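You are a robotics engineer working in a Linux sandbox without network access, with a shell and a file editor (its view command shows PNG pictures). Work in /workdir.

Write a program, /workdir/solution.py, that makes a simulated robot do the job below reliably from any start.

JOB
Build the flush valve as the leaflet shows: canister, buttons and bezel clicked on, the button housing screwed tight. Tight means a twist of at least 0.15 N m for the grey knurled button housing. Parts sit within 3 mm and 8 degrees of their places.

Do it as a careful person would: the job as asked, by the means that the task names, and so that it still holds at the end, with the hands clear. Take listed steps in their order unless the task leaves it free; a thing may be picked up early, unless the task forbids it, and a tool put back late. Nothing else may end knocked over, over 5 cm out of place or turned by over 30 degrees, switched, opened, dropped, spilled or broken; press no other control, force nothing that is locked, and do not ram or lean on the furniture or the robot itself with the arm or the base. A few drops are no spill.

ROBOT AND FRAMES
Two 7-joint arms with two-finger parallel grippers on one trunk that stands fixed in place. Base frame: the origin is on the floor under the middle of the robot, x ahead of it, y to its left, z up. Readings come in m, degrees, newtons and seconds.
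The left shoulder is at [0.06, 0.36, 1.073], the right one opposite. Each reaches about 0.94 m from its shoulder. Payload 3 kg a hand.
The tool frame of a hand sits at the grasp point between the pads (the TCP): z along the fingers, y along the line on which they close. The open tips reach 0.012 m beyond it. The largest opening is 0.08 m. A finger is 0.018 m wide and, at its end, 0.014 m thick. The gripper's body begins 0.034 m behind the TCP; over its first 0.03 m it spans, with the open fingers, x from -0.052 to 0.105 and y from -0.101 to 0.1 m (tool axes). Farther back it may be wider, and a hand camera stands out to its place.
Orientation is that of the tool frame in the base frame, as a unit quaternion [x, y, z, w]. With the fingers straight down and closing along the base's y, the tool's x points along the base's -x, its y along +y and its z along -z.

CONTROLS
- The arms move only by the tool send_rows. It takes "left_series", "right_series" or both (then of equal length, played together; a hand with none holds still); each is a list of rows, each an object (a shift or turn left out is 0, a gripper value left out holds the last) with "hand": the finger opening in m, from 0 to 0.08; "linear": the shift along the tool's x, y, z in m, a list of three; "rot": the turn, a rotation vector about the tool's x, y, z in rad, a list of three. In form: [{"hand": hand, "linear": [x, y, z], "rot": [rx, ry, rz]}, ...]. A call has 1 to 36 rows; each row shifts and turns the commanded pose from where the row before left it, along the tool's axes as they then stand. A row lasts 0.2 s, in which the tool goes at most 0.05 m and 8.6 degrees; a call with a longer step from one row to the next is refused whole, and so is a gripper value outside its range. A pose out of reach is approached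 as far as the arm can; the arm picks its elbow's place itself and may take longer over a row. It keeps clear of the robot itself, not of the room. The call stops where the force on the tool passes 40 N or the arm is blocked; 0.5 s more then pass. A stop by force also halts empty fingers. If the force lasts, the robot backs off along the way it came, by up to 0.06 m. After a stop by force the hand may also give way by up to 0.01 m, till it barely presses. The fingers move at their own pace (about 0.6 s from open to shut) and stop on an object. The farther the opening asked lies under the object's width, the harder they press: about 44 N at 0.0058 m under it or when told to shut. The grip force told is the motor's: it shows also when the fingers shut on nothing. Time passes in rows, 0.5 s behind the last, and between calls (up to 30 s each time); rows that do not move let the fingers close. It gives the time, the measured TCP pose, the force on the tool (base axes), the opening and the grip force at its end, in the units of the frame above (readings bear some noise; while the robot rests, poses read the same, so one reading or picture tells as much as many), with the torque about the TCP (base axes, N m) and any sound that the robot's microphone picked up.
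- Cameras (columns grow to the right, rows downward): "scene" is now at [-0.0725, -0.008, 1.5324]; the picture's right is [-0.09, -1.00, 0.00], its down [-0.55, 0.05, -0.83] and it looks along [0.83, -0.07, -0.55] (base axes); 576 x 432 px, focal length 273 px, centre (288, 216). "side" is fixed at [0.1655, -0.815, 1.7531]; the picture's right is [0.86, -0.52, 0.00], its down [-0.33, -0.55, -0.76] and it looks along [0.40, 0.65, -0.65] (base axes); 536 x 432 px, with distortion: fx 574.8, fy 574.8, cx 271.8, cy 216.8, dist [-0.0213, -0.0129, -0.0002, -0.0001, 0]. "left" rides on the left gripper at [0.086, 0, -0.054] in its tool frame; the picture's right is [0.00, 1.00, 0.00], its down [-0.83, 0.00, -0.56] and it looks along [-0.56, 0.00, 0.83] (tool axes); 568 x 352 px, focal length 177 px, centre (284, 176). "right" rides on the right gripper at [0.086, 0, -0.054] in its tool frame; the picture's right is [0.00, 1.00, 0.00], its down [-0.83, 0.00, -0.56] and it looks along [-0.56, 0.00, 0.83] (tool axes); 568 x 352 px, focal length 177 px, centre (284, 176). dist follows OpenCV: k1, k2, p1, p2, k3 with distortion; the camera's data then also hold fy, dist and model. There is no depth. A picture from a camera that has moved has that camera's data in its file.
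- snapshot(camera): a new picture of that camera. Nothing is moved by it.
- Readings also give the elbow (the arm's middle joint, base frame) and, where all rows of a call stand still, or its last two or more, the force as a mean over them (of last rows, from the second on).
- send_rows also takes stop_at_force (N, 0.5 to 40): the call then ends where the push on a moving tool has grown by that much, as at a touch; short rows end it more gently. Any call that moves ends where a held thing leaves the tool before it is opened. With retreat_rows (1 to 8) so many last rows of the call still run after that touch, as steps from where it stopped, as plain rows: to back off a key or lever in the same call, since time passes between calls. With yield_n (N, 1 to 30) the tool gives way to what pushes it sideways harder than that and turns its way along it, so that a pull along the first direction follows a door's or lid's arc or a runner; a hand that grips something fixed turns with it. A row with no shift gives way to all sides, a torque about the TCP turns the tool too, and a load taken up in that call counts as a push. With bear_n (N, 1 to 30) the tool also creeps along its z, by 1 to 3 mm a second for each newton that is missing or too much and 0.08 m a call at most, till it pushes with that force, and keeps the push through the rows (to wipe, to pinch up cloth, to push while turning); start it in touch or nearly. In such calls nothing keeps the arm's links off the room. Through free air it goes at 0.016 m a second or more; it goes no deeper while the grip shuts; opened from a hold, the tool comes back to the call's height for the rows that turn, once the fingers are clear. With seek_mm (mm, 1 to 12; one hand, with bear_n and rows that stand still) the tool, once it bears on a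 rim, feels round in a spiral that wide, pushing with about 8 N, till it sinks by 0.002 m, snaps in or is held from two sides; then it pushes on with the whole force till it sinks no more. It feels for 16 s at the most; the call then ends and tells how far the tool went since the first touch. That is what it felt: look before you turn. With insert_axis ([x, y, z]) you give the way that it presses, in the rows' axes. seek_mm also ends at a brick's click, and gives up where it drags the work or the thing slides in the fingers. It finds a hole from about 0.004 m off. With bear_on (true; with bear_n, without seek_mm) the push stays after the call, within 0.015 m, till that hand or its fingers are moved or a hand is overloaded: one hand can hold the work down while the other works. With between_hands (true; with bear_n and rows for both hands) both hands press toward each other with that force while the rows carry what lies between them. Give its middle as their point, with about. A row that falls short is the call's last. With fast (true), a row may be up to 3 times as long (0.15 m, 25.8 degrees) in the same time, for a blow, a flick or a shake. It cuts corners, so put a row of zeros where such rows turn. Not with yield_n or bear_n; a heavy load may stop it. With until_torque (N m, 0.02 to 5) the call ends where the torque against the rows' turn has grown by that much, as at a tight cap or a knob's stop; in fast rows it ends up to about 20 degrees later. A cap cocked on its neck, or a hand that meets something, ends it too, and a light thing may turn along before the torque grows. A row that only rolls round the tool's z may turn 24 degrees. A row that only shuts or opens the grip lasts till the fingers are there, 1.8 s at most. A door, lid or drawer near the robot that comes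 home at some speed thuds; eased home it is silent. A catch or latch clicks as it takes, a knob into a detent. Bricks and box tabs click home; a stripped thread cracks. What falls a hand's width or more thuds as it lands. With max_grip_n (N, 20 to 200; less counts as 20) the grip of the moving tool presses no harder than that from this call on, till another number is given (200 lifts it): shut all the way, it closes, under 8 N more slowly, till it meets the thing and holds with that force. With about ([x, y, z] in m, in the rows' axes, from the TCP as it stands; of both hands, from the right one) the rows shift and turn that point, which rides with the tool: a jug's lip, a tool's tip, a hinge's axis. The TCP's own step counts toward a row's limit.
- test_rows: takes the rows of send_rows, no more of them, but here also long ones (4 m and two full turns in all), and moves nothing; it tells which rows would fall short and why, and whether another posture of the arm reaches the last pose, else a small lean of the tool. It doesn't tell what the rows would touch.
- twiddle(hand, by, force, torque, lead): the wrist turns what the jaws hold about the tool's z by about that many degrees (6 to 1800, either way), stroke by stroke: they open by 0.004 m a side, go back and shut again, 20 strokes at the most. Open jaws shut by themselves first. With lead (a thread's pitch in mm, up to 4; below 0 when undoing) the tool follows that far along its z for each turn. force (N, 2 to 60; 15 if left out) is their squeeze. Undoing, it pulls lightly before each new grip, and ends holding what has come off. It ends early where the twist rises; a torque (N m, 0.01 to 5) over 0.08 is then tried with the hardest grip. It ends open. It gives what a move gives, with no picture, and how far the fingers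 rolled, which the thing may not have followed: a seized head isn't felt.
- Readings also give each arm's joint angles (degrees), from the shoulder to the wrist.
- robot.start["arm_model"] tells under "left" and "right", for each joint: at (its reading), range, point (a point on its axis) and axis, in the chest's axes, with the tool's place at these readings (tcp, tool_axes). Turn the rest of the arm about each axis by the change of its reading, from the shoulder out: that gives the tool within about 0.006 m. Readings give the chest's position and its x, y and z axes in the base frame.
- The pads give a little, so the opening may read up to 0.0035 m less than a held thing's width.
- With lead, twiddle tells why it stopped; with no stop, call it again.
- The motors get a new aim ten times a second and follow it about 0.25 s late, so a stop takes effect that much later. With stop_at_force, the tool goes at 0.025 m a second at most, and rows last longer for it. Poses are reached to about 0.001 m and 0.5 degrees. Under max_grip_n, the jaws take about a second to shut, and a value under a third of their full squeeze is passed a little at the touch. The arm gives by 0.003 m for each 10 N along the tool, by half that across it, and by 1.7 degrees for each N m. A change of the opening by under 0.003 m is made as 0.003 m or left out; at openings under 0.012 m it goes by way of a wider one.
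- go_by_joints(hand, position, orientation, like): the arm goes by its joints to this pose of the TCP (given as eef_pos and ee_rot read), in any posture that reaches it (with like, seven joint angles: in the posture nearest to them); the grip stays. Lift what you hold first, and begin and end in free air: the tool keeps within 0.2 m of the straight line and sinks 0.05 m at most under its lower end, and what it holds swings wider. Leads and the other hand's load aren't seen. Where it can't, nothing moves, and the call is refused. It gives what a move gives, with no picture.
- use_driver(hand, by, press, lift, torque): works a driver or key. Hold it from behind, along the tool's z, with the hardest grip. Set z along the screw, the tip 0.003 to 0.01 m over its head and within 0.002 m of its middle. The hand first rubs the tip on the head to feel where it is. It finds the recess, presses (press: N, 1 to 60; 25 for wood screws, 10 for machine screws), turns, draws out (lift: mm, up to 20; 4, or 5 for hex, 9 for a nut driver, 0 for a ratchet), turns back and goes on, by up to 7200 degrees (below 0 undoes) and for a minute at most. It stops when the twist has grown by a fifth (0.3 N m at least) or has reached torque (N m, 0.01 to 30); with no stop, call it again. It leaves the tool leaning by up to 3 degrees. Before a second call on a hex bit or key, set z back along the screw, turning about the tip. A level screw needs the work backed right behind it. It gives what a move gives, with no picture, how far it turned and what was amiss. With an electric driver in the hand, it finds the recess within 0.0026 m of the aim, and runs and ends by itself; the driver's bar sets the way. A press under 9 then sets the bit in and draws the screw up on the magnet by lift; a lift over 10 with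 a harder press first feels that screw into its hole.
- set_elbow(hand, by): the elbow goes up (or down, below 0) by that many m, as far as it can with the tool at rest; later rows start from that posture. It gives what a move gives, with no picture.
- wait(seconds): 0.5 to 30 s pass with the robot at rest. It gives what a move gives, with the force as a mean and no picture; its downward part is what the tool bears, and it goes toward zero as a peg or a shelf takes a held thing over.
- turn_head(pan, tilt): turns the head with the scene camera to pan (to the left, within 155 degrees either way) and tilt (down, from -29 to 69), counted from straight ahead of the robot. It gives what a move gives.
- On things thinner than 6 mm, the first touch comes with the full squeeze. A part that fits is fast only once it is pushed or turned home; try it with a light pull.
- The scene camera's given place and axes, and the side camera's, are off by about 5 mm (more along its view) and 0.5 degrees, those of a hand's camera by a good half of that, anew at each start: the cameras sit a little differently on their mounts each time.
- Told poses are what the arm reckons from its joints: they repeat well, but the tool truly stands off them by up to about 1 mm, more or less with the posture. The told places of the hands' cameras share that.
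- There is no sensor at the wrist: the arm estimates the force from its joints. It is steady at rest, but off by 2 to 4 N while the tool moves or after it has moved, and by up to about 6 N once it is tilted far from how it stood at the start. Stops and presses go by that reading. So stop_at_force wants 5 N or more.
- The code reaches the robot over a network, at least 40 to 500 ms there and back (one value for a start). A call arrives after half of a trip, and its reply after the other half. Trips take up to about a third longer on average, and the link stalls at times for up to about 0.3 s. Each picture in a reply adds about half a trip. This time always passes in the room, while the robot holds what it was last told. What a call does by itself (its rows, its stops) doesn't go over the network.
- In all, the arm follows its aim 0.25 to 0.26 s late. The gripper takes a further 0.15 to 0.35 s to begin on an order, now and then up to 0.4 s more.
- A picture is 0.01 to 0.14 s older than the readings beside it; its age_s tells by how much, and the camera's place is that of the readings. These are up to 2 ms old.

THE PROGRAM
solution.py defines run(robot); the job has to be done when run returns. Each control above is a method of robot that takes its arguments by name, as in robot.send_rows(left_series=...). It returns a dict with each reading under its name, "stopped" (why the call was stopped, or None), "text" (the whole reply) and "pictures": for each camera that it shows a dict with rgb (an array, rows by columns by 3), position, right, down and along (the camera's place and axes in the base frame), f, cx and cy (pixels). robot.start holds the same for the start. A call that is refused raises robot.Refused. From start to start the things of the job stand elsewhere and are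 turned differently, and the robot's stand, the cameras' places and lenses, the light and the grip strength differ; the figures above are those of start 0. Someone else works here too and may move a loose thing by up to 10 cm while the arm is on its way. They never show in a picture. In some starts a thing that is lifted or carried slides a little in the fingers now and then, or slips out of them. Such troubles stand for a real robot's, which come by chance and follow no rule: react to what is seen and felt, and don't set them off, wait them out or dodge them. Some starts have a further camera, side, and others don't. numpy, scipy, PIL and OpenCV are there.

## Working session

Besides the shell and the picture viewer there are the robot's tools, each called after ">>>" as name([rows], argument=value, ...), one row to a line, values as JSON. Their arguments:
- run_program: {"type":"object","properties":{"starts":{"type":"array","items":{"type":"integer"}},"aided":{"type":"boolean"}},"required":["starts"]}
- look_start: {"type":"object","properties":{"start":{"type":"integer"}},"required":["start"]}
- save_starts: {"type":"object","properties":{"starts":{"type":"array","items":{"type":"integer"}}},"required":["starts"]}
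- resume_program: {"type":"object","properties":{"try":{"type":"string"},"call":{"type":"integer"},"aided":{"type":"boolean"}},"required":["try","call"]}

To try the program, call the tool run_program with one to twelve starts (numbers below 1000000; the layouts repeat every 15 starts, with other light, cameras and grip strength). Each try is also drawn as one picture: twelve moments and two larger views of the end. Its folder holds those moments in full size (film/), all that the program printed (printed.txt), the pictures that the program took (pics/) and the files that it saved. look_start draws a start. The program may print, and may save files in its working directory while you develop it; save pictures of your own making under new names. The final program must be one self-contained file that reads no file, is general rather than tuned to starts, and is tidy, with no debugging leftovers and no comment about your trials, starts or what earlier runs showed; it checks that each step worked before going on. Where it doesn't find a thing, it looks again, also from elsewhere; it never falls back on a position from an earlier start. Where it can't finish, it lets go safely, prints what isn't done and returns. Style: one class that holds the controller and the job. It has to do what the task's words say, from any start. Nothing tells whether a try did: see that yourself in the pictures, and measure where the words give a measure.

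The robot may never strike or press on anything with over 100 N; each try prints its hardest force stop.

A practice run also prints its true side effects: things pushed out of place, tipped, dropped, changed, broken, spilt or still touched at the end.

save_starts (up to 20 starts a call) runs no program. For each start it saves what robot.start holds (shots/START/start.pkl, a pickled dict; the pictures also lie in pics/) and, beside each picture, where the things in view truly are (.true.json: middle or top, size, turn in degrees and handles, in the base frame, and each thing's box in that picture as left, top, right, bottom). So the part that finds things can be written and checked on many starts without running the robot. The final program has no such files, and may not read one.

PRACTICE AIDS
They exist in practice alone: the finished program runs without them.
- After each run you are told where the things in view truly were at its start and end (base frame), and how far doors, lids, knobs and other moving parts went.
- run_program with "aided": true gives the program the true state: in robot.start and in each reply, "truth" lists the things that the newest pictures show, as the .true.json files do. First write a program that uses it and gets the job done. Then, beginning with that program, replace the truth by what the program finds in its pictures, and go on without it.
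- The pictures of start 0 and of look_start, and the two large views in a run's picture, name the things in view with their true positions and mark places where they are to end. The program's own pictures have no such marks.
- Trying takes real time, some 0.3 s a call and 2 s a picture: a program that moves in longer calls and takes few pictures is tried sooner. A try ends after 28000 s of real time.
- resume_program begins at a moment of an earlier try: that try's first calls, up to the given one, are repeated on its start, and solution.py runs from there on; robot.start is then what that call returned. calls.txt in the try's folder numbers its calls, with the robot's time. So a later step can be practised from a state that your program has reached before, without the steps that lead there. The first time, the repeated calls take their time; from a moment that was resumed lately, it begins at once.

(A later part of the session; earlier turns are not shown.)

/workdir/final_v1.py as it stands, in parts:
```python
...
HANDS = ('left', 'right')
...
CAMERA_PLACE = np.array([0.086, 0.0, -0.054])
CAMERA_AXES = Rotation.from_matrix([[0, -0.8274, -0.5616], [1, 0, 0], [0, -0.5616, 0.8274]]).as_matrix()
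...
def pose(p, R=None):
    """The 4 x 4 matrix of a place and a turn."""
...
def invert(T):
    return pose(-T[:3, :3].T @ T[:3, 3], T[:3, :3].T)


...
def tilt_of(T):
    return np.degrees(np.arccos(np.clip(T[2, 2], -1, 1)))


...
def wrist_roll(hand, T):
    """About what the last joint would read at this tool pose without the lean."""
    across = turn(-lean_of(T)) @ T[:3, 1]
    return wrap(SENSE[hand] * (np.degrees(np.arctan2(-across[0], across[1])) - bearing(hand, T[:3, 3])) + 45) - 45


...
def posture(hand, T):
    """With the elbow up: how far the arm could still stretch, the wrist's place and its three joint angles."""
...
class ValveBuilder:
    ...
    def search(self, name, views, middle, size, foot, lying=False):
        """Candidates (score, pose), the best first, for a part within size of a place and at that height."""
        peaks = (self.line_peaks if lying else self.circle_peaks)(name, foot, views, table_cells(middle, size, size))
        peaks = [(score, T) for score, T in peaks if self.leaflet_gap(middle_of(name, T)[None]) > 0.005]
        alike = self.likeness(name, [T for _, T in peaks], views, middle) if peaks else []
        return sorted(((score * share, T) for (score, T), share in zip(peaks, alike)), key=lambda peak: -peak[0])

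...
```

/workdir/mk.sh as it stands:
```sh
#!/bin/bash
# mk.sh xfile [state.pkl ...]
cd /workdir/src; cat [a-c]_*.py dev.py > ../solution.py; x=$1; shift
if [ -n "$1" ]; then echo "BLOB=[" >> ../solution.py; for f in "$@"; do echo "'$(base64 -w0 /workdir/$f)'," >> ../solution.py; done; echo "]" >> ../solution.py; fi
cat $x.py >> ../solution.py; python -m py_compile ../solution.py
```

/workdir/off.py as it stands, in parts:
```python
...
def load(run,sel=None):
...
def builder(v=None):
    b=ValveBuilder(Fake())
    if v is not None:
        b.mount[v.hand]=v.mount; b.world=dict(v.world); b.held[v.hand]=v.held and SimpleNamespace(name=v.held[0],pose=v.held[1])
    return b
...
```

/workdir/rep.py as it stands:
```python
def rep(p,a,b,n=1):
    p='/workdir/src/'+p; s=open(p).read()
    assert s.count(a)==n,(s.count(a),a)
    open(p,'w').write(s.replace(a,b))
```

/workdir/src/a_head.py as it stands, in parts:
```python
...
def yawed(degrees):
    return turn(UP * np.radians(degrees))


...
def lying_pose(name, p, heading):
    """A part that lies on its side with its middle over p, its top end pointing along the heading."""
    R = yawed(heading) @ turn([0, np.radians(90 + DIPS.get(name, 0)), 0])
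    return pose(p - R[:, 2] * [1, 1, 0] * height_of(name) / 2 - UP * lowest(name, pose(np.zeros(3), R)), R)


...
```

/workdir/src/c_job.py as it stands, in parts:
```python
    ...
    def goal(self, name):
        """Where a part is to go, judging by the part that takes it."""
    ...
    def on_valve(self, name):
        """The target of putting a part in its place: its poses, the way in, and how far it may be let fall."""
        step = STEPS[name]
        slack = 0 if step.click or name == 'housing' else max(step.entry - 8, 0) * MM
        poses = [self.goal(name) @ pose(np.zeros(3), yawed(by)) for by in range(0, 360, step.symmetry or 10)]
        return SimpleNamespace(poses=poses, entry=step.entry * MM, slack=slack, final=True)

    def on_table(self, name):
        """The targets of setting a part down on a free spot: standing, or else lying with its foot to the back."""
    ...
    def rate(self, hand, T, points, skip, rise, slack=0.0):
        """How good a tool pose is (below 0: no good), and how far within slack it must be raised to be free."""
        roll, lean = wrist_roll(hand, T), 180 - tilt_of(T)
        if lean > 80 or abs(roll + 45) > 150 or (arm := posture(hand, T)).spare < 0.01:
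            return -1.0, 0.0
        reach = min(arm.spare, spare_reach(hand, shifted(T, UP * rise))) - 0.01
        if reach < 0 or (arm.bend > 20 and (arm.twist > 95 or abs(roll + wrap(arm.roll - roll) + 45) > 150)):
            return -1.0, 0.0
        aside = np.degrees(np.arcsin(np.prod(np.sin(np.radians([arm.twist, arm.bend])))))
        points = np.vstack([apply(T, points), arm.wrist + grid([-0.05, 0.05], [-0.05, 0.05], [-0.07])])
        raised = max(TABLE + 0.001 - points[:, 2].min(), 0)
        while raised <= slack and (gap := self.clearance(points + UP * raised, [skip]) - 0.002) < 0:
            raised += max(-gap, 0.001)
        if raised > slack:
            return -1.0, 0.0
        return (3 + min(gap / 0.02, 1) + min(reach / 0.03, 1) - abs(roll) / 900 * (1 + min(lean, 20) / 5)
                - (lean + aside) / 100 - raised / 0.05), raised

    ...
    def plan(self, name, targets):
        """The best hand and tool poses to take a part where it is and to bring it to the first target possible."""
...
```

View /tmp/a.png

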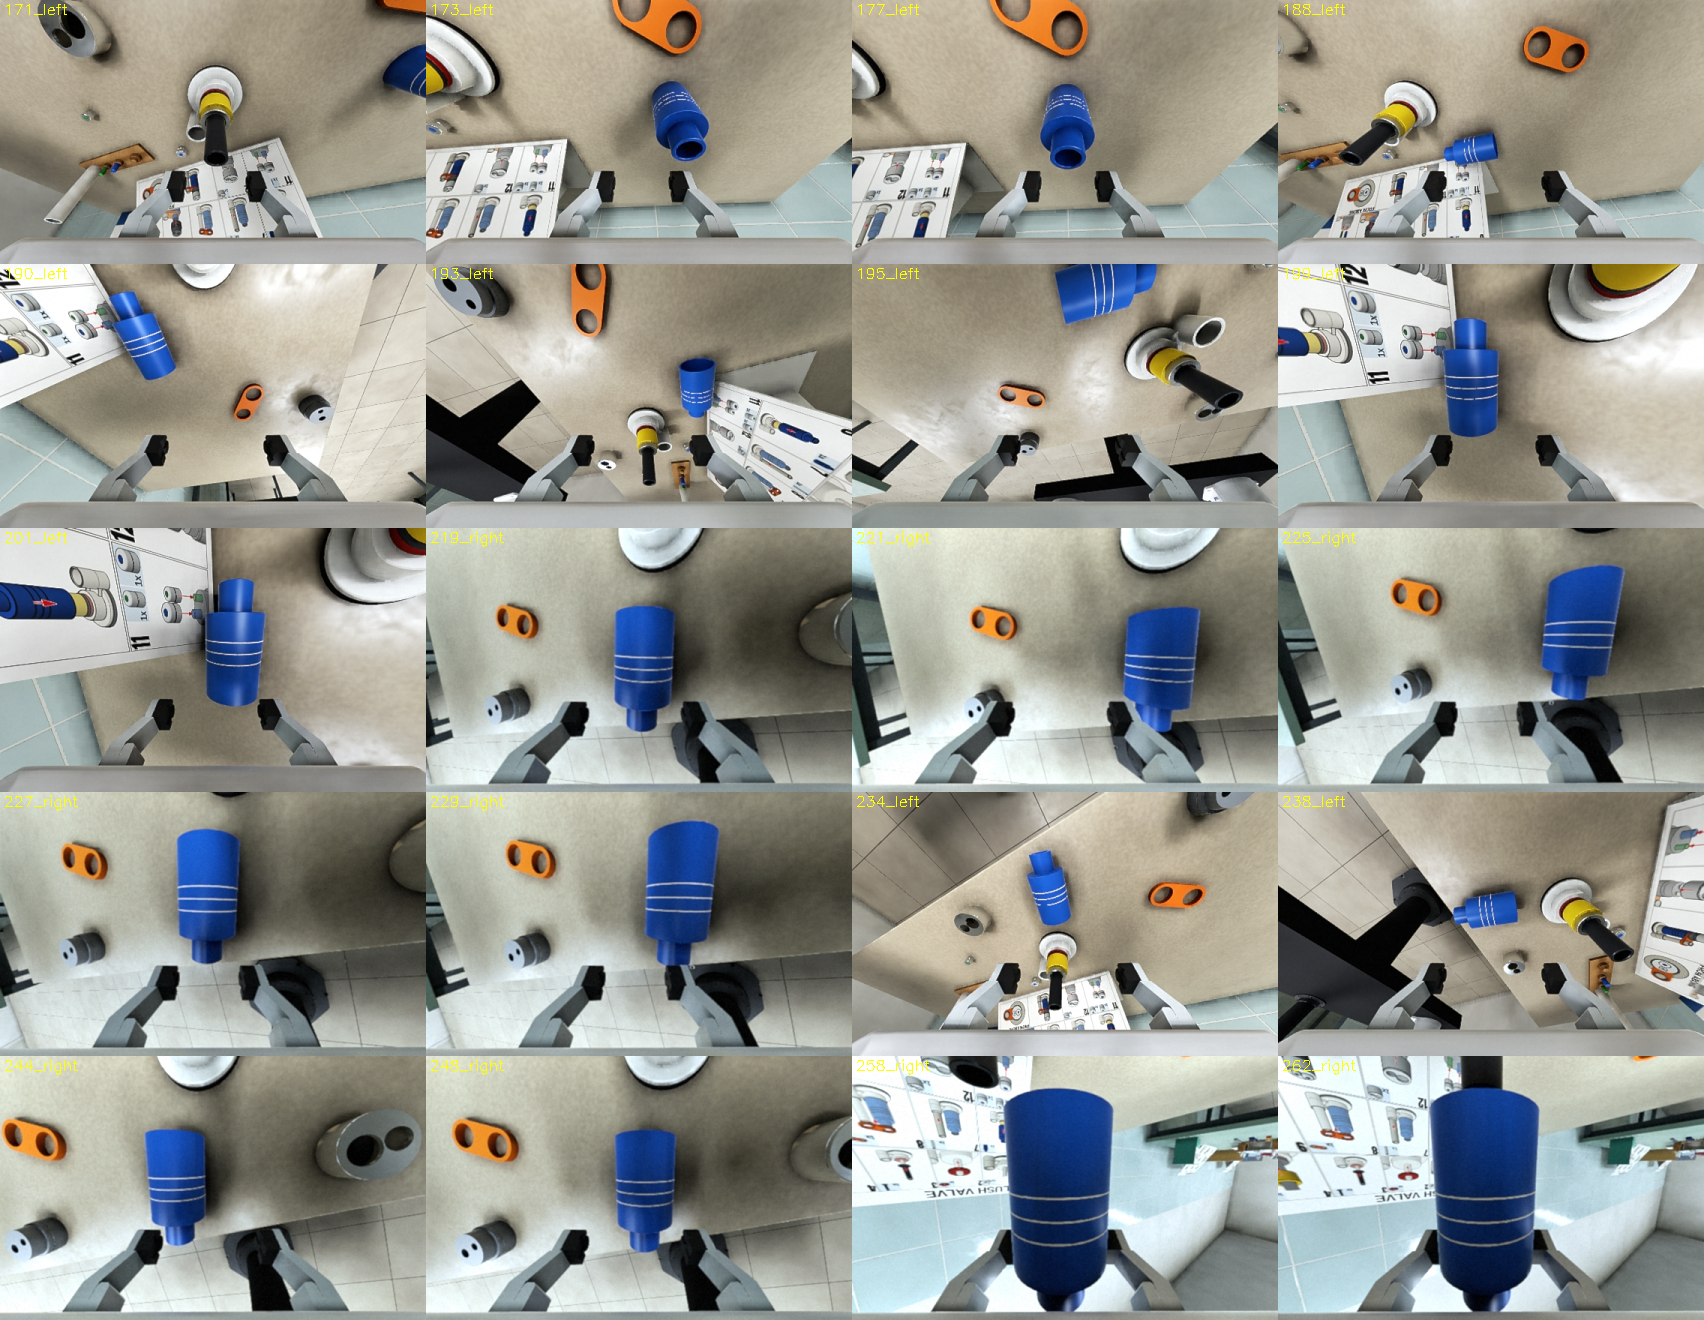

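```bash
cd /workdir && cat > solution.py <<'E'
import numpy as np
def run(robot):
    s=robot.start
    print(s.get('text'))
    print({k:v for k,v in s.items() if 'right' in k})
    for t in s.get('truth') or []: print(t['name'],t['centre'],t.get('tilt'))
    m=s.get('arm_model')
    if m: print([(j['at'],j['range']) for j in m['right']['joints']] if 'joints' in m['right'] else m['right'])
    robot.snapshot(camera='side'); robot.snapshot(camera='scene'); r=robot.snapshot(camera='right')
    for t in r.get('truth') or []: print(t['name'],t['centre'],t.get('tilt'))
E
python - <<'E'
import pickle,glob
s=pickle.load(open(sorted(glob.glob('/workdir/shots/*/start.pkl'))[0],'rb'))
m=s['arm_model']['right']; print(m if not isinstance(m,dict) else {k:(v if k!='joints' else [(j['at'],j['range']) for j in v]) for k,v in m.items()})
E
```

```text
{'at': [-36.16, -16.5, 0.87, 147.91, 0.31, 48.61, -35.53], 'range': [[-164.0, 164.0], [-99.0, 99.0], [-164.0, 164.0], [6.0, 174.0], [-164.0, 164.0], [-33.0, 179.0], [-209.0, 119.0]], 'point': [[0.06, -0.36, 0.0], [0.06, -0.36, 0.0], [-0.0124, -0.3071, 0.303], [0.0522, -0.3527, 0.3264], [0.3311, -0.5515, 0.1343], [0.3311, -0.5515, 0.1343], [0.4027, -0.6026, 0.0272]], 'axis': [[0.0, 0.0, 1.0], [0.5901, 0.8073, 0.0], [-0.2292, 0.1676, 0.9588], [0.5783, 0.8158, -0.0043], [0.6102, -0.436, -0.6615], [0.5812, 0.8137, -0.0002], [-0.0005, 0.0001, -1.0]], 'slides': [False, False, False, False, False, False, False], 'tcp': [0.4026, -0.6026, -0.0728], 'tool_axes': [[-1.0, 0.0002, 0.0005], [0.0002, 1.0, 0.0001], [-0.0005, 0.0001, -1.0]]}
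```

>>> resume_program(try="runs/031_start166", call=189, aided=true)

```text
start 166: the program ran to its end; ended at 409 s after 3 calls; force stops 1, the hardest at 40 N; side effects: none; picture: runs/032_start166/film.png
truly, at the start (base frame, m): valve seat middle [0.749, -0.016, 0.782], turned -57.0 degrees; red seal washer middle [0.801, -0.245, 0.761], turned -94.0 degrees; black piston tube middle [0.932, 0.15, 0.792], turned -123.0 degrees; yellow float middle [0.712, 0.119, 0.756], turned -93.0 degrees; steel weight ring middle [0.624, 0.054, 0.745], turned -52.0 degrees; white overflow pipe middle [0.792, -0.385, 0.81], turned -94.0 degrees; orange pipe brace middle [0.724, 0.266, 0.745], turned -121.0 degrees; blue push rod middle [0.798, -0.3, 0.763], turned -94.0 degrees; green push rod middle [0.795, -0.34, 0.763], turned -94.0 degrees; blue valve canister middle [0.827, 0.283, 0.796], turned -67.0 degrees; grey knurled button housing middle [0.581, 0.314, 0.76], turned -75.0 degrees; large flush button middle [0.834, -0.134, 0.749], turned -76.0 degrees; small flush button middle [0.673, -0.238, 0.749], turned -90.0 degrees; chrome button bezel middle [0.586, -0.119, 0.756], turned -84.0 degrees; valve parts board middle [0.797, -0.315, 0.755], turned -94.0 degrees
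truly, at the end (base frame, m): valve seat middle [0.749, -0.016, 0.782], turned -57.0 degrees; red seal washer middle [0.74, -0.003, 0.779], turned -111.0 degrees; black piston tube middle [0.741, -0.003, 0.834], turned -131.0 degrees; yellow float middle [0.742, -0.003, 0.802], turned -90.0 degrees; steel weight ring middle [0.741, -0.004, 0.823], turned -50.0 degrees; white overflow pipe middle [0.792, -0.385, 0.81], turned -94.0 degrees; orange pipe brace middle [0.724, 0.266, 0.745], turned -121.0 degrees; blue push rod middle [0.798, -0.3, 0.763], turned -94.0 degrees; green push rod middle [0.795, -0.34, 0.763], turned -94.0 degrees; blue valve canister middle [0.595, 0.059, 0.769], turned 74.0 degrees; grey knurled button housing middle [0.581, 0.314, 0.76], turned -75.0 degrees; large flush button middle [0.834, -0.134, 0.749], turned -76.0 degrees; small flush button middle [0.673, -0.238, 0.749], turned -90.0 degrees; chrome button bezel middle [0.586, -0.119, 0.756], turned -84.0 degrees
5741, 0.084, 0.8265], 'right_ee_rot': [0.937, -0.17, 0.274, -0.133], 'right_contact_force': [0.6, -0.5, 1.2], 'right_mean force': [-2.28, -1.99, 6.19], 'right_moment': [0.06, 0.23, 0.11], 'right_gripper_width': 0.0696, 'right_grasp_force': 0.0, 'right_joint angles': [58.4, 40.2, -23.6, 109.6, -63.2, 1.4, -52.4], 'right_elbow': [0.2249, -0.1551, 1.266], "right joints allow a turn about the tool's z of": [280.0, -160.0], 'stopped in row 8 (right hand)': 'the force on the tool passed its limit at 40 N (the readings are from after the stop); the commanded pose is now the measured one'}
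valve seat [0.749, -0.016, 0.782] 0
red seal washer [0.74, -0.003, 0.779] 0
black piston tube [0.741, -0.003, 0.834] 0
yellow float [0.742, -0.003, 0.802] 0
steel weight ring [0.741, -0.004, 0.823] 0
white overflow pipe [0.792, -0.385, 0.81] 0
orange pipe brace [0.724, 0.266, 0.745] 0
blue push rod [0.798, -0.3, 0.763] 0
green push rod [0.795, -0.34, 0.763] 0
blue valve canister [0.593, 0.053, 0.769] 90
grey knurled button housing [0.581, 0.314, 0.76] 0
large flush button [0.834, -0.134, 0.749] 0
small flush button [0.673, -0.238, 0.749] 0
chrome button bezel [0.586, -0.119, 0.756] 0
{'at': [13.17, -5.16, 5.22, 128.61, 0.65, 56.45, 18.03], 'range': [[-164.0, 164.0], [-99.0, 99.0], [-164.0, 164.0], [6.0, 174.0], [-164.0, 164.0], [-33.0, 179.0], [-209.0, 119.0]], 'point': [[0.06, -0.36, 0.0], [0.06, -0.36, 0.0], [0.0323, -0.3665, 0.3147], [0.1103, -0.3405, 0.3221], [0.4578, -0.2264, 0.1791], [0.4578, -0.2264, 0.1791], [0.5416, -0.199, 0.0723]], 'axis': [[0.0, 0.0, 1.0], [-0.2278, 0.9737, 0.0], [-0.0876, -0.0205, 0.9959], [-0.3151, 0.949, -0.0082], [0.7931, 0.2586, -0.5515], [-0.3092, 0.951, 0.0013], [0.001, 0.0017, -1.0]], 'slides': [False, False, False, False, False, False, False], 'tcp': [0.5417, -0.1988, -0.0277], 'tool_axes': [[-1.0, 0.0004, -0.001], [0.0004, 1.0, 0.0017], [0.001, 0.0017, -1.0]]}
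valve seat [0.749, -0.016, 0.782] 0
red seal washer [0.74, -0.003, 0.779] 0
black piston tube [0.741, -0.003, 0.834] 0
yellow float [0.742, -0.003, 0.802] 0
steel weight ring [0.741, -0.004, 0.823] 0
white overflow pipe [0.792, -0.385, 0.81] 0
orange pipe brace [0.724, 0.266, 0.745] 0
blue push rod [0.798, -0.3, 0.763] 0
green push rod [0.795, -0.34, 0.763] 0
blue valve canister [0.595, 0.059, 0.769] 90
grey knurled button housing [0.581, 0.314, 0.76] 0
large flush button [0.834, -0.134, 0.749] 0
small flush button [0.673, -0.238, 0.749] 0
chrome button bezel [0.586, -0.119, 0.756] 0
```

```bash
cd /workdir && ls runs/032_start166/pics/ | tail; head -c 1500 runs/032_start166/printed.txt; python - <<'E'
import cv2,glob,numpy as np
fs=sorted(glob.glob('/workdir/runs/032_start166/pics/*.png'))
a=[f for f in fs if 'side' in f][-1]; b=[f for f in fs if 'scene' in f][-1]
A=cv2.imread(a);B=cv2.imread(b)
cv2.imwrite('/tmp/a.png',np.hstack([cv2.resize(A,None,fx=1.6,fy=1.6),cv2.resize(B,None,fx=1.6,fy=1.6)]))
E
```

```text
224_side.json
224_side.png
225_scene.json
225_scene.png
226_right.json
226_right.png
clock: 408.8
left_eef_pos: [0.5413, 0.42, 0.9934]
left_ee_rot: [-0.061, 0.998, 0.0, -0.003]
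left_contact_force: [1.1, 0.6, 0.5]
left_mean force: [0.84, -0.18, -0.39]
left_moment: [-0.09, 0.06, 0.16]
left_gripper_width: 0.0702
left_grasp_force: 0.1
left_joint angles: [6.4, -4.8, -13.5, 136.3, -1.4, 48.7, 1.0]
left_elbow: [0.115, 0.373, 1.3949]
right_eef_pos: [0.5741, 0.084, 0.8265]
right_ee_rot: [0.937, -0.17, 0.274, -0.133]
right_contact_force: [0.6, -0.5, 1.2]
right_mean force: [-2.28, -1.99, 6.19]
right_moment: [0.06, 0.23, 0.11]
right_gripper_width: 0.0696
right_grasp_force: 0.0
right_joint angles: [58.4, 40.2, -23.6, 109.6, -63.2, 1.4, -52.4]
right_elbow: [0.2249, -0.1551, 1.266]
right joints allow a turn about the tool's z of: [280.0, -160.0]
chest position: [0.0, -0.0001, 1.073]
chest axes: [[1.0, 0.0, 0.0], [0.0, 1.0, 0.0], [0.0, 0.0, 1.0]]
head pan, tilt: [12.3, 39.1]
stops so far: 1, the hardest at 40 N
stopped in row 8 (right hand): the force on the tool passed its limit at 40 N (the readings are from after the stop); the commanded pose is now the measured one
{'right_eef_pos': [0.5741, 0.084, 0.8265], 'right_ee_rot': [0.937, -0.17, 0.274, -0.133], 'right_contact_force': [0.6, -0.5, 1.2], 'right_mean force': [-2.28, -1.99, 6.19], 'right_moment': [0.06, 0.23, 0.11], 'right_gripper_width': 0.0696, 'right_grasp_force': 0.0, 'right_joint angles': [58.4, 40.2, -23.6, 109.6, -63.2, 1.4, -52.4], 'right_elbow': [0.2249, -0.1551, 1.266], "right joints allow a turn about the 
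```

View /tmp/a.png

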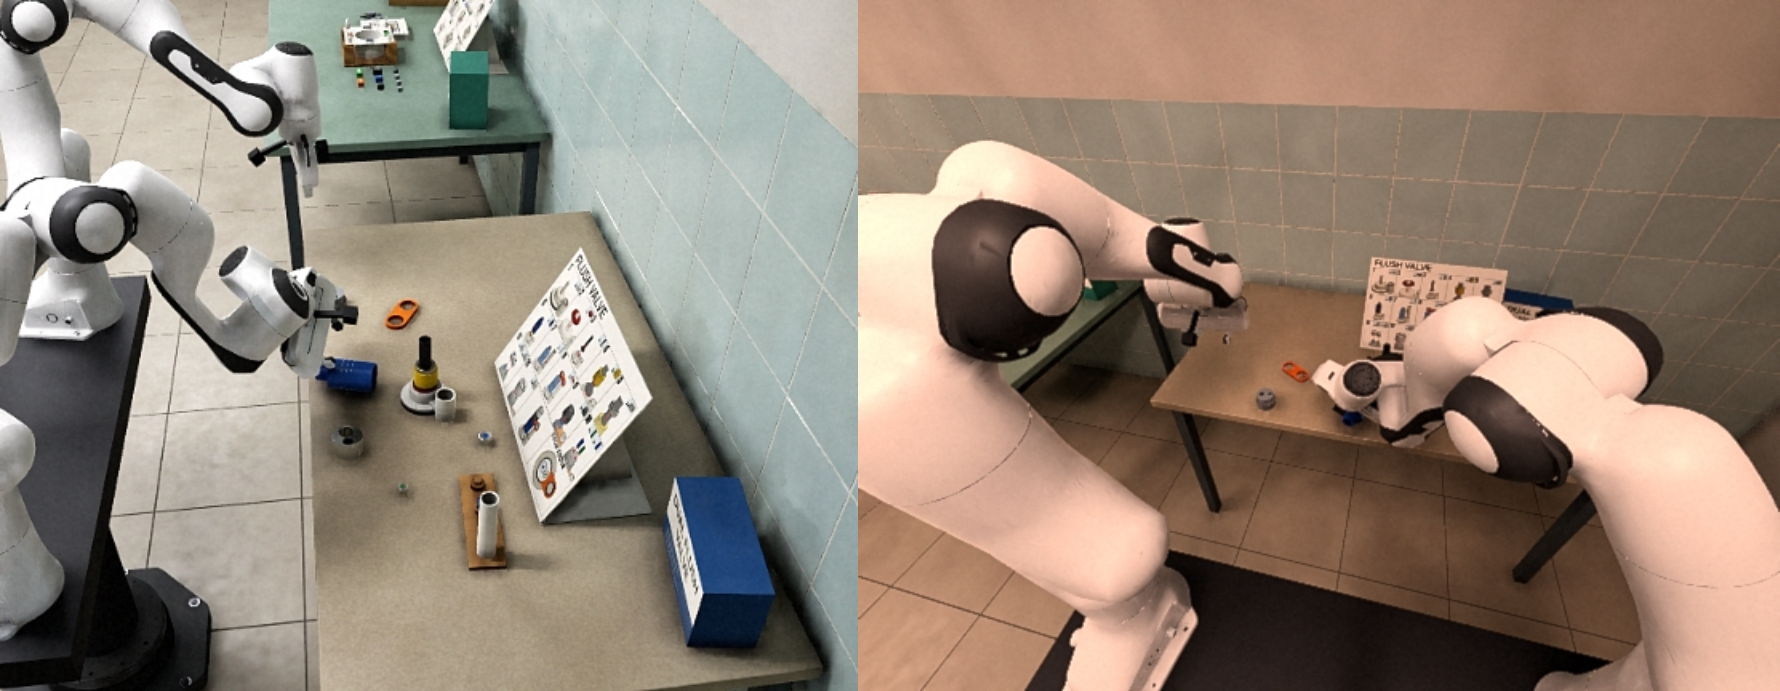

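```bash
cd /workdir && cp final_v1.py solution.py && python - <<'E'
from final_v1 import *
import json,glob
for n in ['219','221','225','227','229','244','246','248','258','262']:
    j=json.load(open('runs/031_start166/pics/%s_right.json'%n))
    axes=Rotation.from_matrix(np.array([j[k] for k in ('right','down','along')]).T).as_matrix()
    T=pose(j['position'],axes)@invert(pose(CAMERA_PLACE,CAMERA_AXES)); a=posture('right',T)
    print(n,T[:3,3].round(3),T[:3,2].round(2),'lean %.0f twist %.0f bend %.0f roll %.0f wristroll %.0f spare %.3f'%(180-tilt_of(T),a.twist,a.bend,a.roll,wrist_roll('right',T),a.spare),'aside %.0f'%np.degrees(np.arcsin(np.prod(np.sin(np.radians([a.twist,a.bend]))))))
E
cat > /tmp/j1.py <<'E'
exec(open('/workdir/off.py').read())
import sys
for d in sorted(sum([glob.glob('runs/'+a+'*') for a in sys.argv[1:]],[])):
    try: D=pickle.load(open(d+'/trace.pkl','rb'))
    except Exception: continue
    out=[];last={}
    for n,c,kw,t,x in D['trace']:
        if c!='send_rows': continue
        for h in HANDS:
            if h+'_series' not in kw: continue
            m=re.search(h+r'_joint angles: (\[.*?\])',t)
            if not m: continue
            q=np.array(eval(m.group(1)))
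            if q[5]<22 or abs(q[4])>60: out.append((n,h[0],int(q[2]),int(q[4]),int(q[5]),'STOP' if 'passed its limit' in t or 'blocked' in t else ''))
    if out: print(d,len(out),[o for i,o in enumerate(out) if i%5==0 or o[-1]][:14])
E
python /tmp/j1.py 01 02 03 | cut -c1-420
```

```text
219 [0.563 0.044 0.819] [ 0.56  0.16 -0.81] lean 36 twist 58 bend 14 roll -69 wristroll -121 spare 0.225 aside 12
221 [0.586 0.125 0.85 ] [ 0.56  0.15 -0.81] lean 35 twist 48 bend 15 roll -75 wristroll -117 spare 0.166 aside 11
225 [0.561 0.134 0.851] [ 0.49  0.19 -0.85] lean 31 twist 36 bend 13 roll -84 wristroll -116 spare 0.178 aside 7
227 [0.539 0.053 0.82 ] [ 0.49  0.19 -0.85] lean 31 twist 36 bend 12 roll -87 wristroll -120 spare 0.243 aside 7
229 [0.549 0.093 0.826] [ 0.49  0.19 -0.85] lean 31 twist 34 bend 11 roll -88 wristroll -118 spare 0.211 aside 6
244 [0.554 0.025 0.825] [ 0.45  0.03 -0.89] lean 27 twist 45 bend 15 roll -83 wristroll -123 spare 0.229 aside 11
246 [0.581 0.109 0.842] [ 0.45  0.03 -0.89] lean 27 twist 41 bend 23 roll -83 wristroll -119 spare 0.158 aside 15
248 [0.569 0.066 0.824] [ 0.45  0.03 -0.89] lean 27 twist 45 bend 18 roll -82 wristroll -121 spare 0.192 aside 12
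258 [0.716 0.036 0.99 ] [ 0.77  0.47 -0.43] lean 65 twist 178 bend 6 roll -178 wristroll -0 spare 0.096 aside 0
262 [ 0.739 -0.003  0.98 ] [ 0.78  0.46 -0.43] lean 65 twist 158 bend 8 roll -158 wristroll -3 spare 0.101 aside 3
runs/016_start107 27 [(42, 'r', 2, 2, 21, ''), (54, 'r', 4, 3, 21, ''), (139, 'l', 6, -7, 5, ''), (146, 'l', 0, -6, 3, ''), (154, 'l', -1, -9, -5, ''), (159, 'l', -5, -7, -17, '')]
runs/017_start105 9 [(89, 'l', 4, -4, 21, ''), (95, 'l', 4, -4, 19, '')]
runs/017_start111 4 [(91, 'l', 7, -11, 21, '')]
runs/017_start114 28 [(187, 'r', 19, 12, 15, ''), (195, 'r', 19, 11, 9, ''), (200, 'r', 20, 11, 10, ''), (205, 'r', 19, 11, 10, ''), (244, 'l', -8, 9, 21, ''), (334, 'r', 4, -4, 21, '')]
runs/019_start120 6 [(107, 'l', 13, -17, 21, ''), (112, 'l', 12, -17, 20, '')]
runs/019_start122 26 [(64, 'r', 15, -13, 21, ''), (153, 'l', 39, -16, 11, ''), (160, 'l', 34, -17, 3, ''), (167, 'l', -1, -6, -12, ''), (173, 'l', -2, -6, -13, ''), (178, 'l', -3, -5, -22, '')]
runs/019_start123 3 [(63, 'r', 14, -16, 21, '')]
runs/019_start126 25 [(126, 'l', 12, -17, 21, ''), (161, 'l', 11, -17, 21, ''), (169, 'l', 8, -17, 17, ''), (280, 'l', 0, -4, 20, ''), (493, 'r', 1, -5, 9, '')]
runs/019_start127 41 [(85, 'l', 0, -23, 10, ''), (93, 'l', -3, -22, 10, ''), (100, 'l', 8, -28, 4, ''), (106, 'l', 6, -28, 1, ''), (168, 'l', 4, -15, 5, ''), (173, 'l', 12, -17, 2, ''), (181, 'l', 4, -18, 0, ''), (186, 'l', -4, -16, -11, ''), (251, 'l', 11, -3, 20, '')]
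runs/019_start129 30 [(203, 'r', 32, -11, 14, ''), (211, 'r', 25, -15, 6, ''), (250, 'l', 0, 0, 21, ''), (325, 'r', 6, -14, 16, ''), (330, 'r', 6, -14, 18, ''), (338, 'r', 14, -21, 15, '')]
runs/020_start132 72 [(105, 'l', -69, 163, 36, ''), (110, 'l', -77, 73, 52, ''), (118, 'l', -8, 26, -8, ''), (123, 'l', -53, 163, 23, ''), (131, 'l', -66, 164, 36, ''), (139, 'l', -70, 61, 73, ''), (154, 'l', -64, 70, 65, ''), (159, 'l', -61, 71, 63, ''), (174, 'l', -62, 70, 58, ''), (182, 'l', -59, 73, 55, ''), (187, 'l', -63, 70, 59, ''), (205, 'l', -56, 91, 27, ''), (211, 'l', -54, 90, 25, ''), (218, 'l', -74, 66,
runs/020_start133 3 [(314, 'l', 29, -62, 108, '')]
runs/020_start134 33 [(116, 'l', 14, -14, 18, ''), (123, 'l', 16, -13, 18, ''), (128, 'l', 50, -2, 7, ''), (594, 'l', 93, 65, 78, ''), (646, 'l', 104, 60, 81, ''), (680, 'l', 89, 73, 80, ''), (706, 'l', 79, 61, 78, '')]
runs/020_start139 3 [(79, 'l', 40, -1, 13, '')]
runs/020_start140 115 [(145, 'l', -49, 163, 32, ''), (158, 'l', -44, 104, 21, ''), (163, 'l', -47, 97, 21, ''), (171, 'l', -58, 164, 36, ''), (176, 'l', -56, 163, 35, ''), (181, 'l', -42, 164, 35, ''), (186, 'l', -40, 163, 35, ''), (191, 'l', -33, 163, 34, ''), (196, 'l', -29, 164, 34, ''), (201, 'l', -15, 15, -10, ''), (208, 'l', -24, 15, 11, ''), (214, 'l', -18, 16, 6, ''), (220, 'l', -68, 97, 50, ''), (226, 'l', -
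runs/022_start141 2 [(130, 'l', 12, -20, 19, '')]
runs/022_start142 45 [(85, 'l', 0, -20, 10, ''), (93, 'l', -4, -19, 10, ''), (99, 'l', 5, -23, 3, ''), (106, 'l', 5, -23, -3, ''), (166, 'l', 1, -4, 5, ''), (171, 'l', 1, -4, 6, ''), (179, 'l', -5, -7, 0, ''), (184, 'l', -9, -5, -11, ''), (262, 'l', 14, -8, 20, '')]
runs/022_start143 5 [(78, 'r', 21, -35, 21, '')]
runs/022_start144 52 [(230, 'r', 3, -10, 20, ''), (238, 'r', 4, -9, 16, ''), (244, 'r', 29, -16, 2, ''), (251, 'r', 31, -16, 3, ''), (290, 'l', -3, 4, 21, ''), (361, 'r', 18, -34, 20, ''), (367, 'r', 17, -33, 19, ''), (373, 'r', 25, -38, 21, ''), (380, 'r', 26, -39, 19, ''), (385, 'r', 26, -39, 19, ''), (390, 'r', 24, -40, 18, '')]
runs/022_start146 3 [(141, 'l', 9, -14, 21, '')]
runs/022_start147 33 [(90, 'l', 8, -16, 21, ''), (148, 'l', 4, -13, 6, ''), (153, 'l', 4, -13, 6, ''), (161, 'l', 11, -21, -4, ''), (166, 'l', 0, -18, -17, ''), (212, 'r', 63, 41, 15, ''), (217, 'r', 62, 40, 13, '')]
runs/030_start149 18 [(88, 'l', 10, -6, 18, ''), (95, 'l', 12, -5, 17, ''), (103, 'l', -1, -8, 5, ''), (108, 'l', -2, -8, 1, '')]
runs/030_start150 6 [(108, 'l', 11, -15, 20, ''), (113, 'l', 11, -15, 18, '')]
runs/030_start151 23 [(68, 'l', 18, 1, 8, ''), (76, 'l', 16, 0, 4, ''), (83, 'l', 8, 7, -14, ''), (89, 'l', 8, 6, -16, ''), (289, 'l', 7, 1, 16, '')]
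runs/030_start152 29 [(57, 'r', 12, -13, 21, ''), (65, 'r', 12, -13, 17, ''), (166, 'l', 17, -9, 6, ''), (171, 'l', 17, -9, 4, ''), (179, 'l', -7, -6, -4, ''), (184, 'l', -9, -4, -15, '')]
runs/030_start153 6 [(93, 'r', 11, -7, 21, ''), (107, 'r', 10, -8, 18, '')]
runs/030_start155 21 [(84, 'r', 14, -20, 21, ''), (166, 'l', 6, -14, 10, ''), (171, 'l', 12, -21, 0, ''), (179, 'l', 3, -22, -3, ''), (184, 'l', -2, -20, -10, '')]
runs/030_start156 2 [(111, 'l', 15, -25, 20, '')]
```

```bash
cd /workdir && cat off.py | head -60; cat sm.py
```

```text
"""offline helpers"""
import pickle,glob,re,sys,time,json,os
from PIL import Image
def source(extra=()):
    return ''.join(open(f).read() for f in sorted(glob.glob('/workdir/src/[a-c]_*.py')))+open('/workdir/src/dev.py').read()
exec(compile(source(),'all','exec'))
class Fake:
    def __init__(s): s.start=pickle.load(open('/workdir/shots/0/start.pkl','rb'))
def rundir(run): return run if os.path.isdir(run) else glob.glob(f'/workdir/runs/{run}')[0]
def _B(v):
    b=ValveBuilder(Fake()); b.mount[v.hand]=v.mount; return b
def load(run,sel=None):
    d=rundir(run); D=pickle.load(open(d+'/trace.pkl','rb'))
    files=sorted(f for f in glob.glob(d+'/pics/*.png') if not os.path.basename(f).startswith('000'))
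    files.sort(key=lambda f:int(os.path.basename(f).split('_')[0]))
    files=[f for f in files if 'left' in f or 'right' in f][-len(D['views']):]
    V={}
    for v,f in zip(D['views'],files):
        if sel is not None and not sel(len(V),v['n']): continue
        v=SimpleNamespace(**v); v.file=f; v.rgb=np.asarray(Image.open(f).convert('RGB')); v.image=cv2.GaussianBlur(v.rgb.astype(np.float32),(0,0),.6); v.strength=edge_strength(v.image); v.depth=_B(v).gripper_depth(v,v.opening); V[v.n]=v
    return V,D['trace']
def builder(v=None):
    b=ValveBuilder(Fake())
    if v is not None:
        b.mount[v.hand]=v.mount; b.world=dict(v.world); b.held[v.hand]=v.held and SimpleNamespace(name=v.held[0],pose=v.held[1])
    return b
def tile(b,v,things,S=320,label='',pad=24):
    uv=[b.project(v,apply(T,b.edges_of(v,n,dict(things))[0])) for n,T in things]
    allp=np.vstack([b.project(v,apply(T,hull_points(n))) for n,T in things]); allp=np.clip(allp,0,[568,352])
    mid=(allp.max(0)+allp.min(0))/2; z=S/((allp.max(0)-allp.min(0)).max()+pad)
    A=np.array([[z,0,S/2-z*mid[0]],[0,z,S/2-z*mid[1]]]); im=cv2.warpAffine(v.rgb,A,(S,S),flags=cv2.INTER_CUBIC)
    for k,U in enumerate(uv):
        for u in U: cv2.circle(im,tuple(np.round((u*z+A[:,2])*8).astype(int)),7,[(255,0,255),(0,255,255),(0,255,0)][k%3],-1,cv2.LINE_AA,3)
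    cv2.putText(im,'%s %s'%(v.n,label),(2,12),0,.45,(0,255,0)); return im
def sheet(tiles,out='/tmp/a.png',cols=5):
    tiles=list(tiles)
    while len(tiles)%cols: tiles.append(tiles[0]*0)
    Image.fromarray(np.vstack([np.hstack(tiles[i:i+cols]) for i in range(0,len(tiles),cols)])).save(out)
def mstr(M): return '%s %s'%((M[:3,3]-CAMERA_PLACE)*1000,np.degrees(Rotation.from_matrix(M[:3,:3]@CAMERA_AXES.T).as_rotvec()))
def fits(run,sel,cols=5,S=300,out='/tmp/a.png'):
    """tiles of the logged fits for which sel(call,kw) holds"""
    V,tr=load(run); tiles=[]
    for n,c,kw,_,_ in tr:
        if c=='fit' and sel(n,kw):
            for k in kw['views']:
                v=V[k]; b=builder(v); b.mount=kw['mount']; b.world=kw['world']; h=kw['held'][v.hand]; b.held[v.hand]=h and SimpleNamespace(name=h[0],pose=h[1])
                th=[(nm,v.tool@T if kw['kw'].get('in_hand') else T) for nm,T in kw['out'][0].items()]
                tiles.append(tile(b,v,th,S,label=list(kw['things'])[-1]+' %.2f'%kw['out'][1]))
    sheet(tiles,out,cols)
def crops(run,ns,box=(164,60,404,300),z=1.5,cols=4,out='/tmp/a.png'):
    V,tr=load(run); tiles=[]
    for n in ns:
        im=cv2.resize(V[n].rgb[box[1]:box[3],box[0]:box[2]],None,fx=z,fy=z,interpolation=cv2.INTER_CUBIC); cv2.putText(im,str(n),(2,12),0,.45,(0,255,0)); tiles.append(im)
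    sheet(tiles,out,cols)
"""short summary of a run's log"""
import sys,re,glob
for d in sorted(glob.glob('runs/'+sys.argv[1]+'*')):
    print('##',d); out=''
    for l in open(d+'/log.txt'):
        l=l.rstrip(); m=re.match(r'\[(\d+) (\d+)s\] +(.*)',l)
        if not m:
            if 'Trouble:' in l or 'Error' in l: out+='\n !!'+l[-120:]
            continue
        n,t,r=m.groups()
        if r.startswith('====='): out+='\n%s/%ss %s'%(n,t,r[6:].replace('pitch ','p').replace('rolls ','').replace('drop ','d'))
        elif r.startswith('entry'): out+=' '+('X' if 'True' in r else 'o')
        elif r.startswith('down'): out+=' v%s'%re.search(r'([-\d.]+) *\]',r).group(1)
        elif r.startswith('click'): out+=' click%s'%r.split()[1]
        elif r.startswith('grip'): out+=' g%.1f'%float(r.split()[1])
        elif r.startswith('turned'): out+=' '+r[:12]
        elif r.startswith('held'): out+=' H'+r.split()[1][1:]+(' '+r[10:] if float(r.split()[-1])>2.5 or max(abs(float(x)) for x in re.search(r'\[(.*)\]',r).group(1).split())>2 else '')
        elif r.startswith('candidate'): out=out[:-4]
        elif r.startswith('fit'): out+=' '+('h' if ' H ' in r else '')+r[-3:]
        elif r.startswith('note'): out+=' <'+r[5:].replace('; the commanded pose is now the measured one','')+'>'
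        elif 'heard' in r: out+=' '+re.search(r"'heard': '(.*?)'",r).group(1).upper()
    print(out[1:])
```

```bash
cd /workdir && cat > /tmp/p1.py <<'E'
exec(open('/workdir/off.py').read())
b=builder()
seat=pose(np.array([.749,-.016,.74])-yawed(-57)@[.015,0,0],yawed(-57))
b.world={'seat':seat}; b.built=['seat']
for n in ['washer','tube','float','ring']: b.world[n]=b.goal(n); b.built.append(n)
for n,p,y in [('pipe',[.792,-.385,.748],0),('brace',[.724,.266,.74],-121),('housing',[.581,.314,.74],0),('large button',[.834,-.134,.74],0),('small button',[.673,-.238,.74],0),('bezel',[.586,-.119,.74],0)]: b.world[n]=pose(p,yawed(y))
b.leaflet=pose([.9,-.05,.74],yawed(0))
for y in (.06,.09,.12):
  for hd in (150,165,180,195,210):
    b.world['canister']=lying_pose('canister',np.array([.6,y,.74]),hd); t=time.time()
    p=b.plan('canister',[b.on_valve('canister')]+b.on_table('canister'))
    o='%s %d %s final %s sc %.2f'%(y,hd,p.hand,p.final,p.score)
    for T in(p.pick,p.place):
        a=posture(p.hand,T); o+=' | lean %.0f tw %.0f bend %.0f aside %.0f'%(180-tilt_of(T),a.twist,a.bend,np.degrees(np.arcsin(np.prod(np.sin(np.radians([a.twist,a.bend]))))))
    print(o,'%.0fs'%(time.time()-t))
E
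python /tmp/p1.py; python - <<'E'
from rep import rep
rep('c_job.py','''                - (lean + aside) / 100 - raised / 0.05), raised''','''                - (lean + aside * (4 if arm.bend < 25 else 1)) / 100 - raised / 0.05), raised''')
E
echo; python /tmp/p1.py
```

```text
0.06 150 right final True sc 7.86 | lean 36 tw 68 bend 22 aside 20 | lean 60 tw 160 bend 13 aside 4 9s
0.06 165 right final True sc 7.85 | lean 36 tw 61 bend 15 aside 13 | lean 60 tw 160 bend 13 aside 4 8s
0.06 180 left final True sc 7.89 | lean 36 tw 169 bend 2 aside 0 | lean 60 tw 175 bend 11 aside 1 9s
0.06 195 left final True sc 7.75 | lean 27 tw 42 bend 13 aside 8 | lean 65 tw 177 bend 19 aside 1 9s
0.06 210 left final True sc 7.78 | lean 27 tw 56 bend 17 aside 14 | lean 65 tw 177 bend 19 aside 1 9s
0.09 150 right final True sc 7.87 | lean 36 tw 65 bend 23 aside 21 | lean 60 tw 160 bend 13 aside 4 8s
0.09 165 right final True sc 7.86 | lean 36 tw 57 bend 15 aside 13 | lean 60 tw 160 bend 13 aside 4 7s
0.09 180 left final True sc 7.86 | lean 36 tw 153 bend 5 aside 2 | lean 60 tw 175 bend 11 aside 1 8s
0.09 195 left final True sc 7.86 | lean 36 tw 113 bend 12 aside 11 | lean 60 tw 175 bend 11 aside 1 9s
0.09 210 left final True sc 7.78 | lean 27 tw 57 bend 16 aside 13 | lean 65 tw 177 bend 19 aside 1 9s
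0.12 150 right final True sc 7.87 | lean 36 tw 62 bend 25 aside 22 | lean 60 tw 160 bend 13 aside 4 9s
0.12 165 right final True sc 7.87 | lean 36 tw 54 bend 15 aside 12 | lean 60 tw 160 bend 13 aside 4 9s
0.12 180 right final True sc 7.86 | lean 36 tw 24 bend 14 aside 5 | lean 60 tw 160 bend 13 aside 4 8s
0.12 195 left final True sc 7.88 | lean 36 tw 129 bend 10 aside 7 | lean 60 tw 175 bend 11 aside 1 7s
0.12 210 left final True sc 7.77 | lean 27 tw 58 bend 15 aside 13 | lean 65 tw 177 bend 19 aside 1 9s

0.06 150 left final True sc 7.59 | lean 25 tw 1 bend 12 aside 0 | lean 65 tw 177 bend 19 aside 1 7s
0.06 165 left final True sc 7.52 | lean 27 tw 11 bend 14 aside 3 | lean 65 tw 177 bend 19 aside 1 9s
0.06 180 left final True sc 7.85 | lean 36 tw 169 bend 2 aside 0 | lean 60 tw 175 bend 11 aside 1 8s
0.06 195 left final True sc 7.54 | lean 27 tw 53 bend 30 aside 23 | lean 65 tw 177 bend 19 aside 1 9s
0.06 210 left final True sc 7.69 | lean 25 tw 52 bend 26 aside 20 | lean 65 tw 177 bend 19 aside 1 8s
0.09 150 right final True sc 7.59 | lean 27 tw 48 bend 27 aside 20 | lean 65 tw 166 bend 20 aside 5 8s
0.09 165 left final True sc 7.55 | lean 41 tw 178 bend 15 aside 1 | lean 50 tw 4 bend 18 aside 1 8s
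0.09 180 left final True sc 7.76 | lean 36 tw 153 bend 5 aside 2 | lean 60 tw 175 bend 11 aside 1 9s
0.09 195 left final True sc 7.54 | lean 27 tw 56 bend 28 aside 23 | lean 65 tw 177 bend 19 aside 1 8s
0.09 210 left final True sc 7.61 | lean 30 tw 63 bend 28 aside 25 | lean 60 tw 173 bend 8 aside 1 9s
0.12 150 right final True sc 7.59 | lean 27 tw 45 bend 30 aside 20 | lean 65 tw 166 bend 20 aside 5 8s
0.12 165 left final True sc 7.51 | lean 41 tw 176 bend 17 aside 1 | lean 50 tw 4 bend 18 aside 1 8s
0.12 180 left final True sc 7.68 | lean 36 tw 146 bend 7 aside 4 | lean 60 tw 175 bend 11 aside 1 9s
0.12 195 left final True sc 7.53 | lean 27 tw 59 bend 26 aside 22 | lean 65 tw 177 bend 19 aside 1 8s
0.12 210 left final True sc 7.60 | lean 30 tw 66 bend 26 aside 24 | lean 60 tw 173 bend 8 aside 1 7s
```

```bash
cd /workdir && python - <<'E'
from rep import rep
rep('c_job.py','''(lean + aside * (4 if arm.bend < 25 else 1)) / 100''','''(lean + skew) / 100''')
rep('c_job.py','''        aside = np.degrees(np.arcsin(np.prod(np.sin(np.radians([arm.twist, arm.bend])))))
''','''        aside, ahead, _ = np.abs(yawed(arm.twist)[[1, 0, 2], 0]) * np.sin(np.radians(arm.bend))
        skew = np.degrees(np.arctan2(aside, ahead + 0.15))
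''')
rep('c_job.py','''aside, ahead, _ = np.abs(yawed(arm.twist)[[1, 0, 2], 0])''','''ahead, aside, _ = np.abs(yawed(arm.twist)[:, 0])''')
E
python /tmp/p1.py
```

```text
0.06 150 left final True sc 7.61 | lean 25 tw 1 bend 12 aside 0 | lean 65 tw 177 bend 19 aside 1 8s
0.06 165 left final True sc 7.58 | lean 27 tw 11 bend 14 aside 3 | lean 65 tw 177 bend 19 aside 1 9s
0.06 180 left final True sc 7.86 | lean 36 tw 169 bend 2 aside 0 | lean 60 tw 175 bend 11 aside 1 8s
0.06 195 right final True sc 7.60 | lean 27 tw 0 bend 7 aside 0 | lean 65 tw 166 bend 20 aside 5 8s
0.06 210 left final True sc 7.53 | lean 27 tw 56 bend 17 aside 14 | lean 65 tw 177 bend 19 aside 1 9s
0.09 150 left final True sc 7.57 | lean 25 tw 6 bend 13 aside 1 | lean 65 tw 177 bend 19 aside 1 8s
0.09 165 left final True sc 7.59 | lean 41 tw 178 bend 15 aside 1 | lean 50 tw 4 bend 18 aside 1 9s
0.09 180 left final True sc 7.76 | lean 36 tw 153 bend 5 aside 2 | lean 60 tw 175 bend 11 aside 1 8s
0.09 195 right final True sc 7.61 | lean 27 tw 2 bend 5 aside 0 | lean 65 tw 166 bend 20 aside 5 9s
0.09 210 right final True sc 7.53 | lean 25 tw 2 bend 5 aside 0 | lean 65 tw 166 bend 20 aside 5 10s
0.12 150 right final True sc 7.58 | lean 27 tw 32 bend 56 aside 26 | lean 65 tw 166 bend 20 aside 5 9s
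0.12 165 right final True sc 7.57 | lean 36 tw 54 bend 15 aside 12 | lean 60 tw 160 bend 13 aside 4 9s
0.12 180 left final True sc 7.69 | lean 36 tw 146 bend 7 aside 4 | lean 60 tw 175 bend 11 aside 1 8s
0.12 195 left final True sc 7.66 | lean 36 tw 129 bend 10 aside 7 | lean 60 tw 175 bend 11 aside 1 7s
0.12 210 right final True sc 7.52 | lean 27 tw 5 bend 5 aside 0 | lean 65 tw 166 bend 20 aside 5 7s
```

```bash
cd /workdir && python - <<'E'
from rep import rep
rep('c_job.py','''(lean + skew) / 100''','''(lean + skew) / 100 - (skew / 60) ** 2''')
E
python /tmp/p1.py | cut -c1-110; ./mk.sh x4
```

```text
0.06 150 left final True sc 7.61 | lean 25 tw 1 bend 12 aside 0 | lean 65 tw 177 bend 19 aside 1 6s
0.06 165 left final True sc 7.56 | lean 27 tw 11 bend 14 aside 3 | lean 65 tw 177 bend 19 aside 1 6s
0.06 180 left final True sc 7.85 | lean 36 tw 169 bend 2 aside 0 | lean 60 tw 175 bend 11 aside 1 6s
0.06 195 right final True sc 7.58 | lean 27 tw 0 bend 7 aside 0 | lean 65 tw 166 bend 20 aside 5 7s
0.06 210 right final True sc 7.49 | lean 25 tw 2 bend 5 aside 0 | lean 65 tw 166 bend 20 aside 5 7s
0.09 150 left final True sc 7.56 | lean 25 tw 6 bend 13 aside 1 | lean 65 tw 177 bend 19 aside 1 7s
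0.09 165 left final True sc 7.59 | lean 41 tw 178 bend 15 aside 1 | lean 50 tw 4 bend 18 aside 1 7s
0.09 180 left final True sc 7.74 | lean 36 tw 153 bend 5 aside 2 | lean 60 tw 175 bend 11 aside 1 7s
0.09 195 right final True sc 7.58 | lean 27 tw 2 bend 5 aside 0 | lean 65 tw 166 bend 20 aside 5 6s
0.09 210 right final True sc 7.50 | lean 25 tw 2 bend 5 aside 0 | lean 65 tw 166 bend 20 aside 5 7s
0.12 150 left final True sc 7.49 | lean 25 tw 13 bend 15 aside 3 | lean 65 tw 177 bend 19 aside 1 7s
0.12 165 left final True sc 7.55 | lean 41 tw 176 bend 17 aside 1 | lean 50 tw 4 bend 18 aside 1 8s
0.12 180 left final True sc 7.63 | lean 36 tw 146 bend 7 aside 4 | lean 60 tw 175 bend 11 aside 1 8s
0.12 195 right final True sc 7.58 | lean 27 tw 7 bend 4 aside 1 | lean 65 tw 166 bend 20 aside 5 8s
0.12 210 right final True sc 7.50 | lean 27 tw 5 bend 5 aside 0 | lean 65 tw 166 bend 20 aside 5 8s
```

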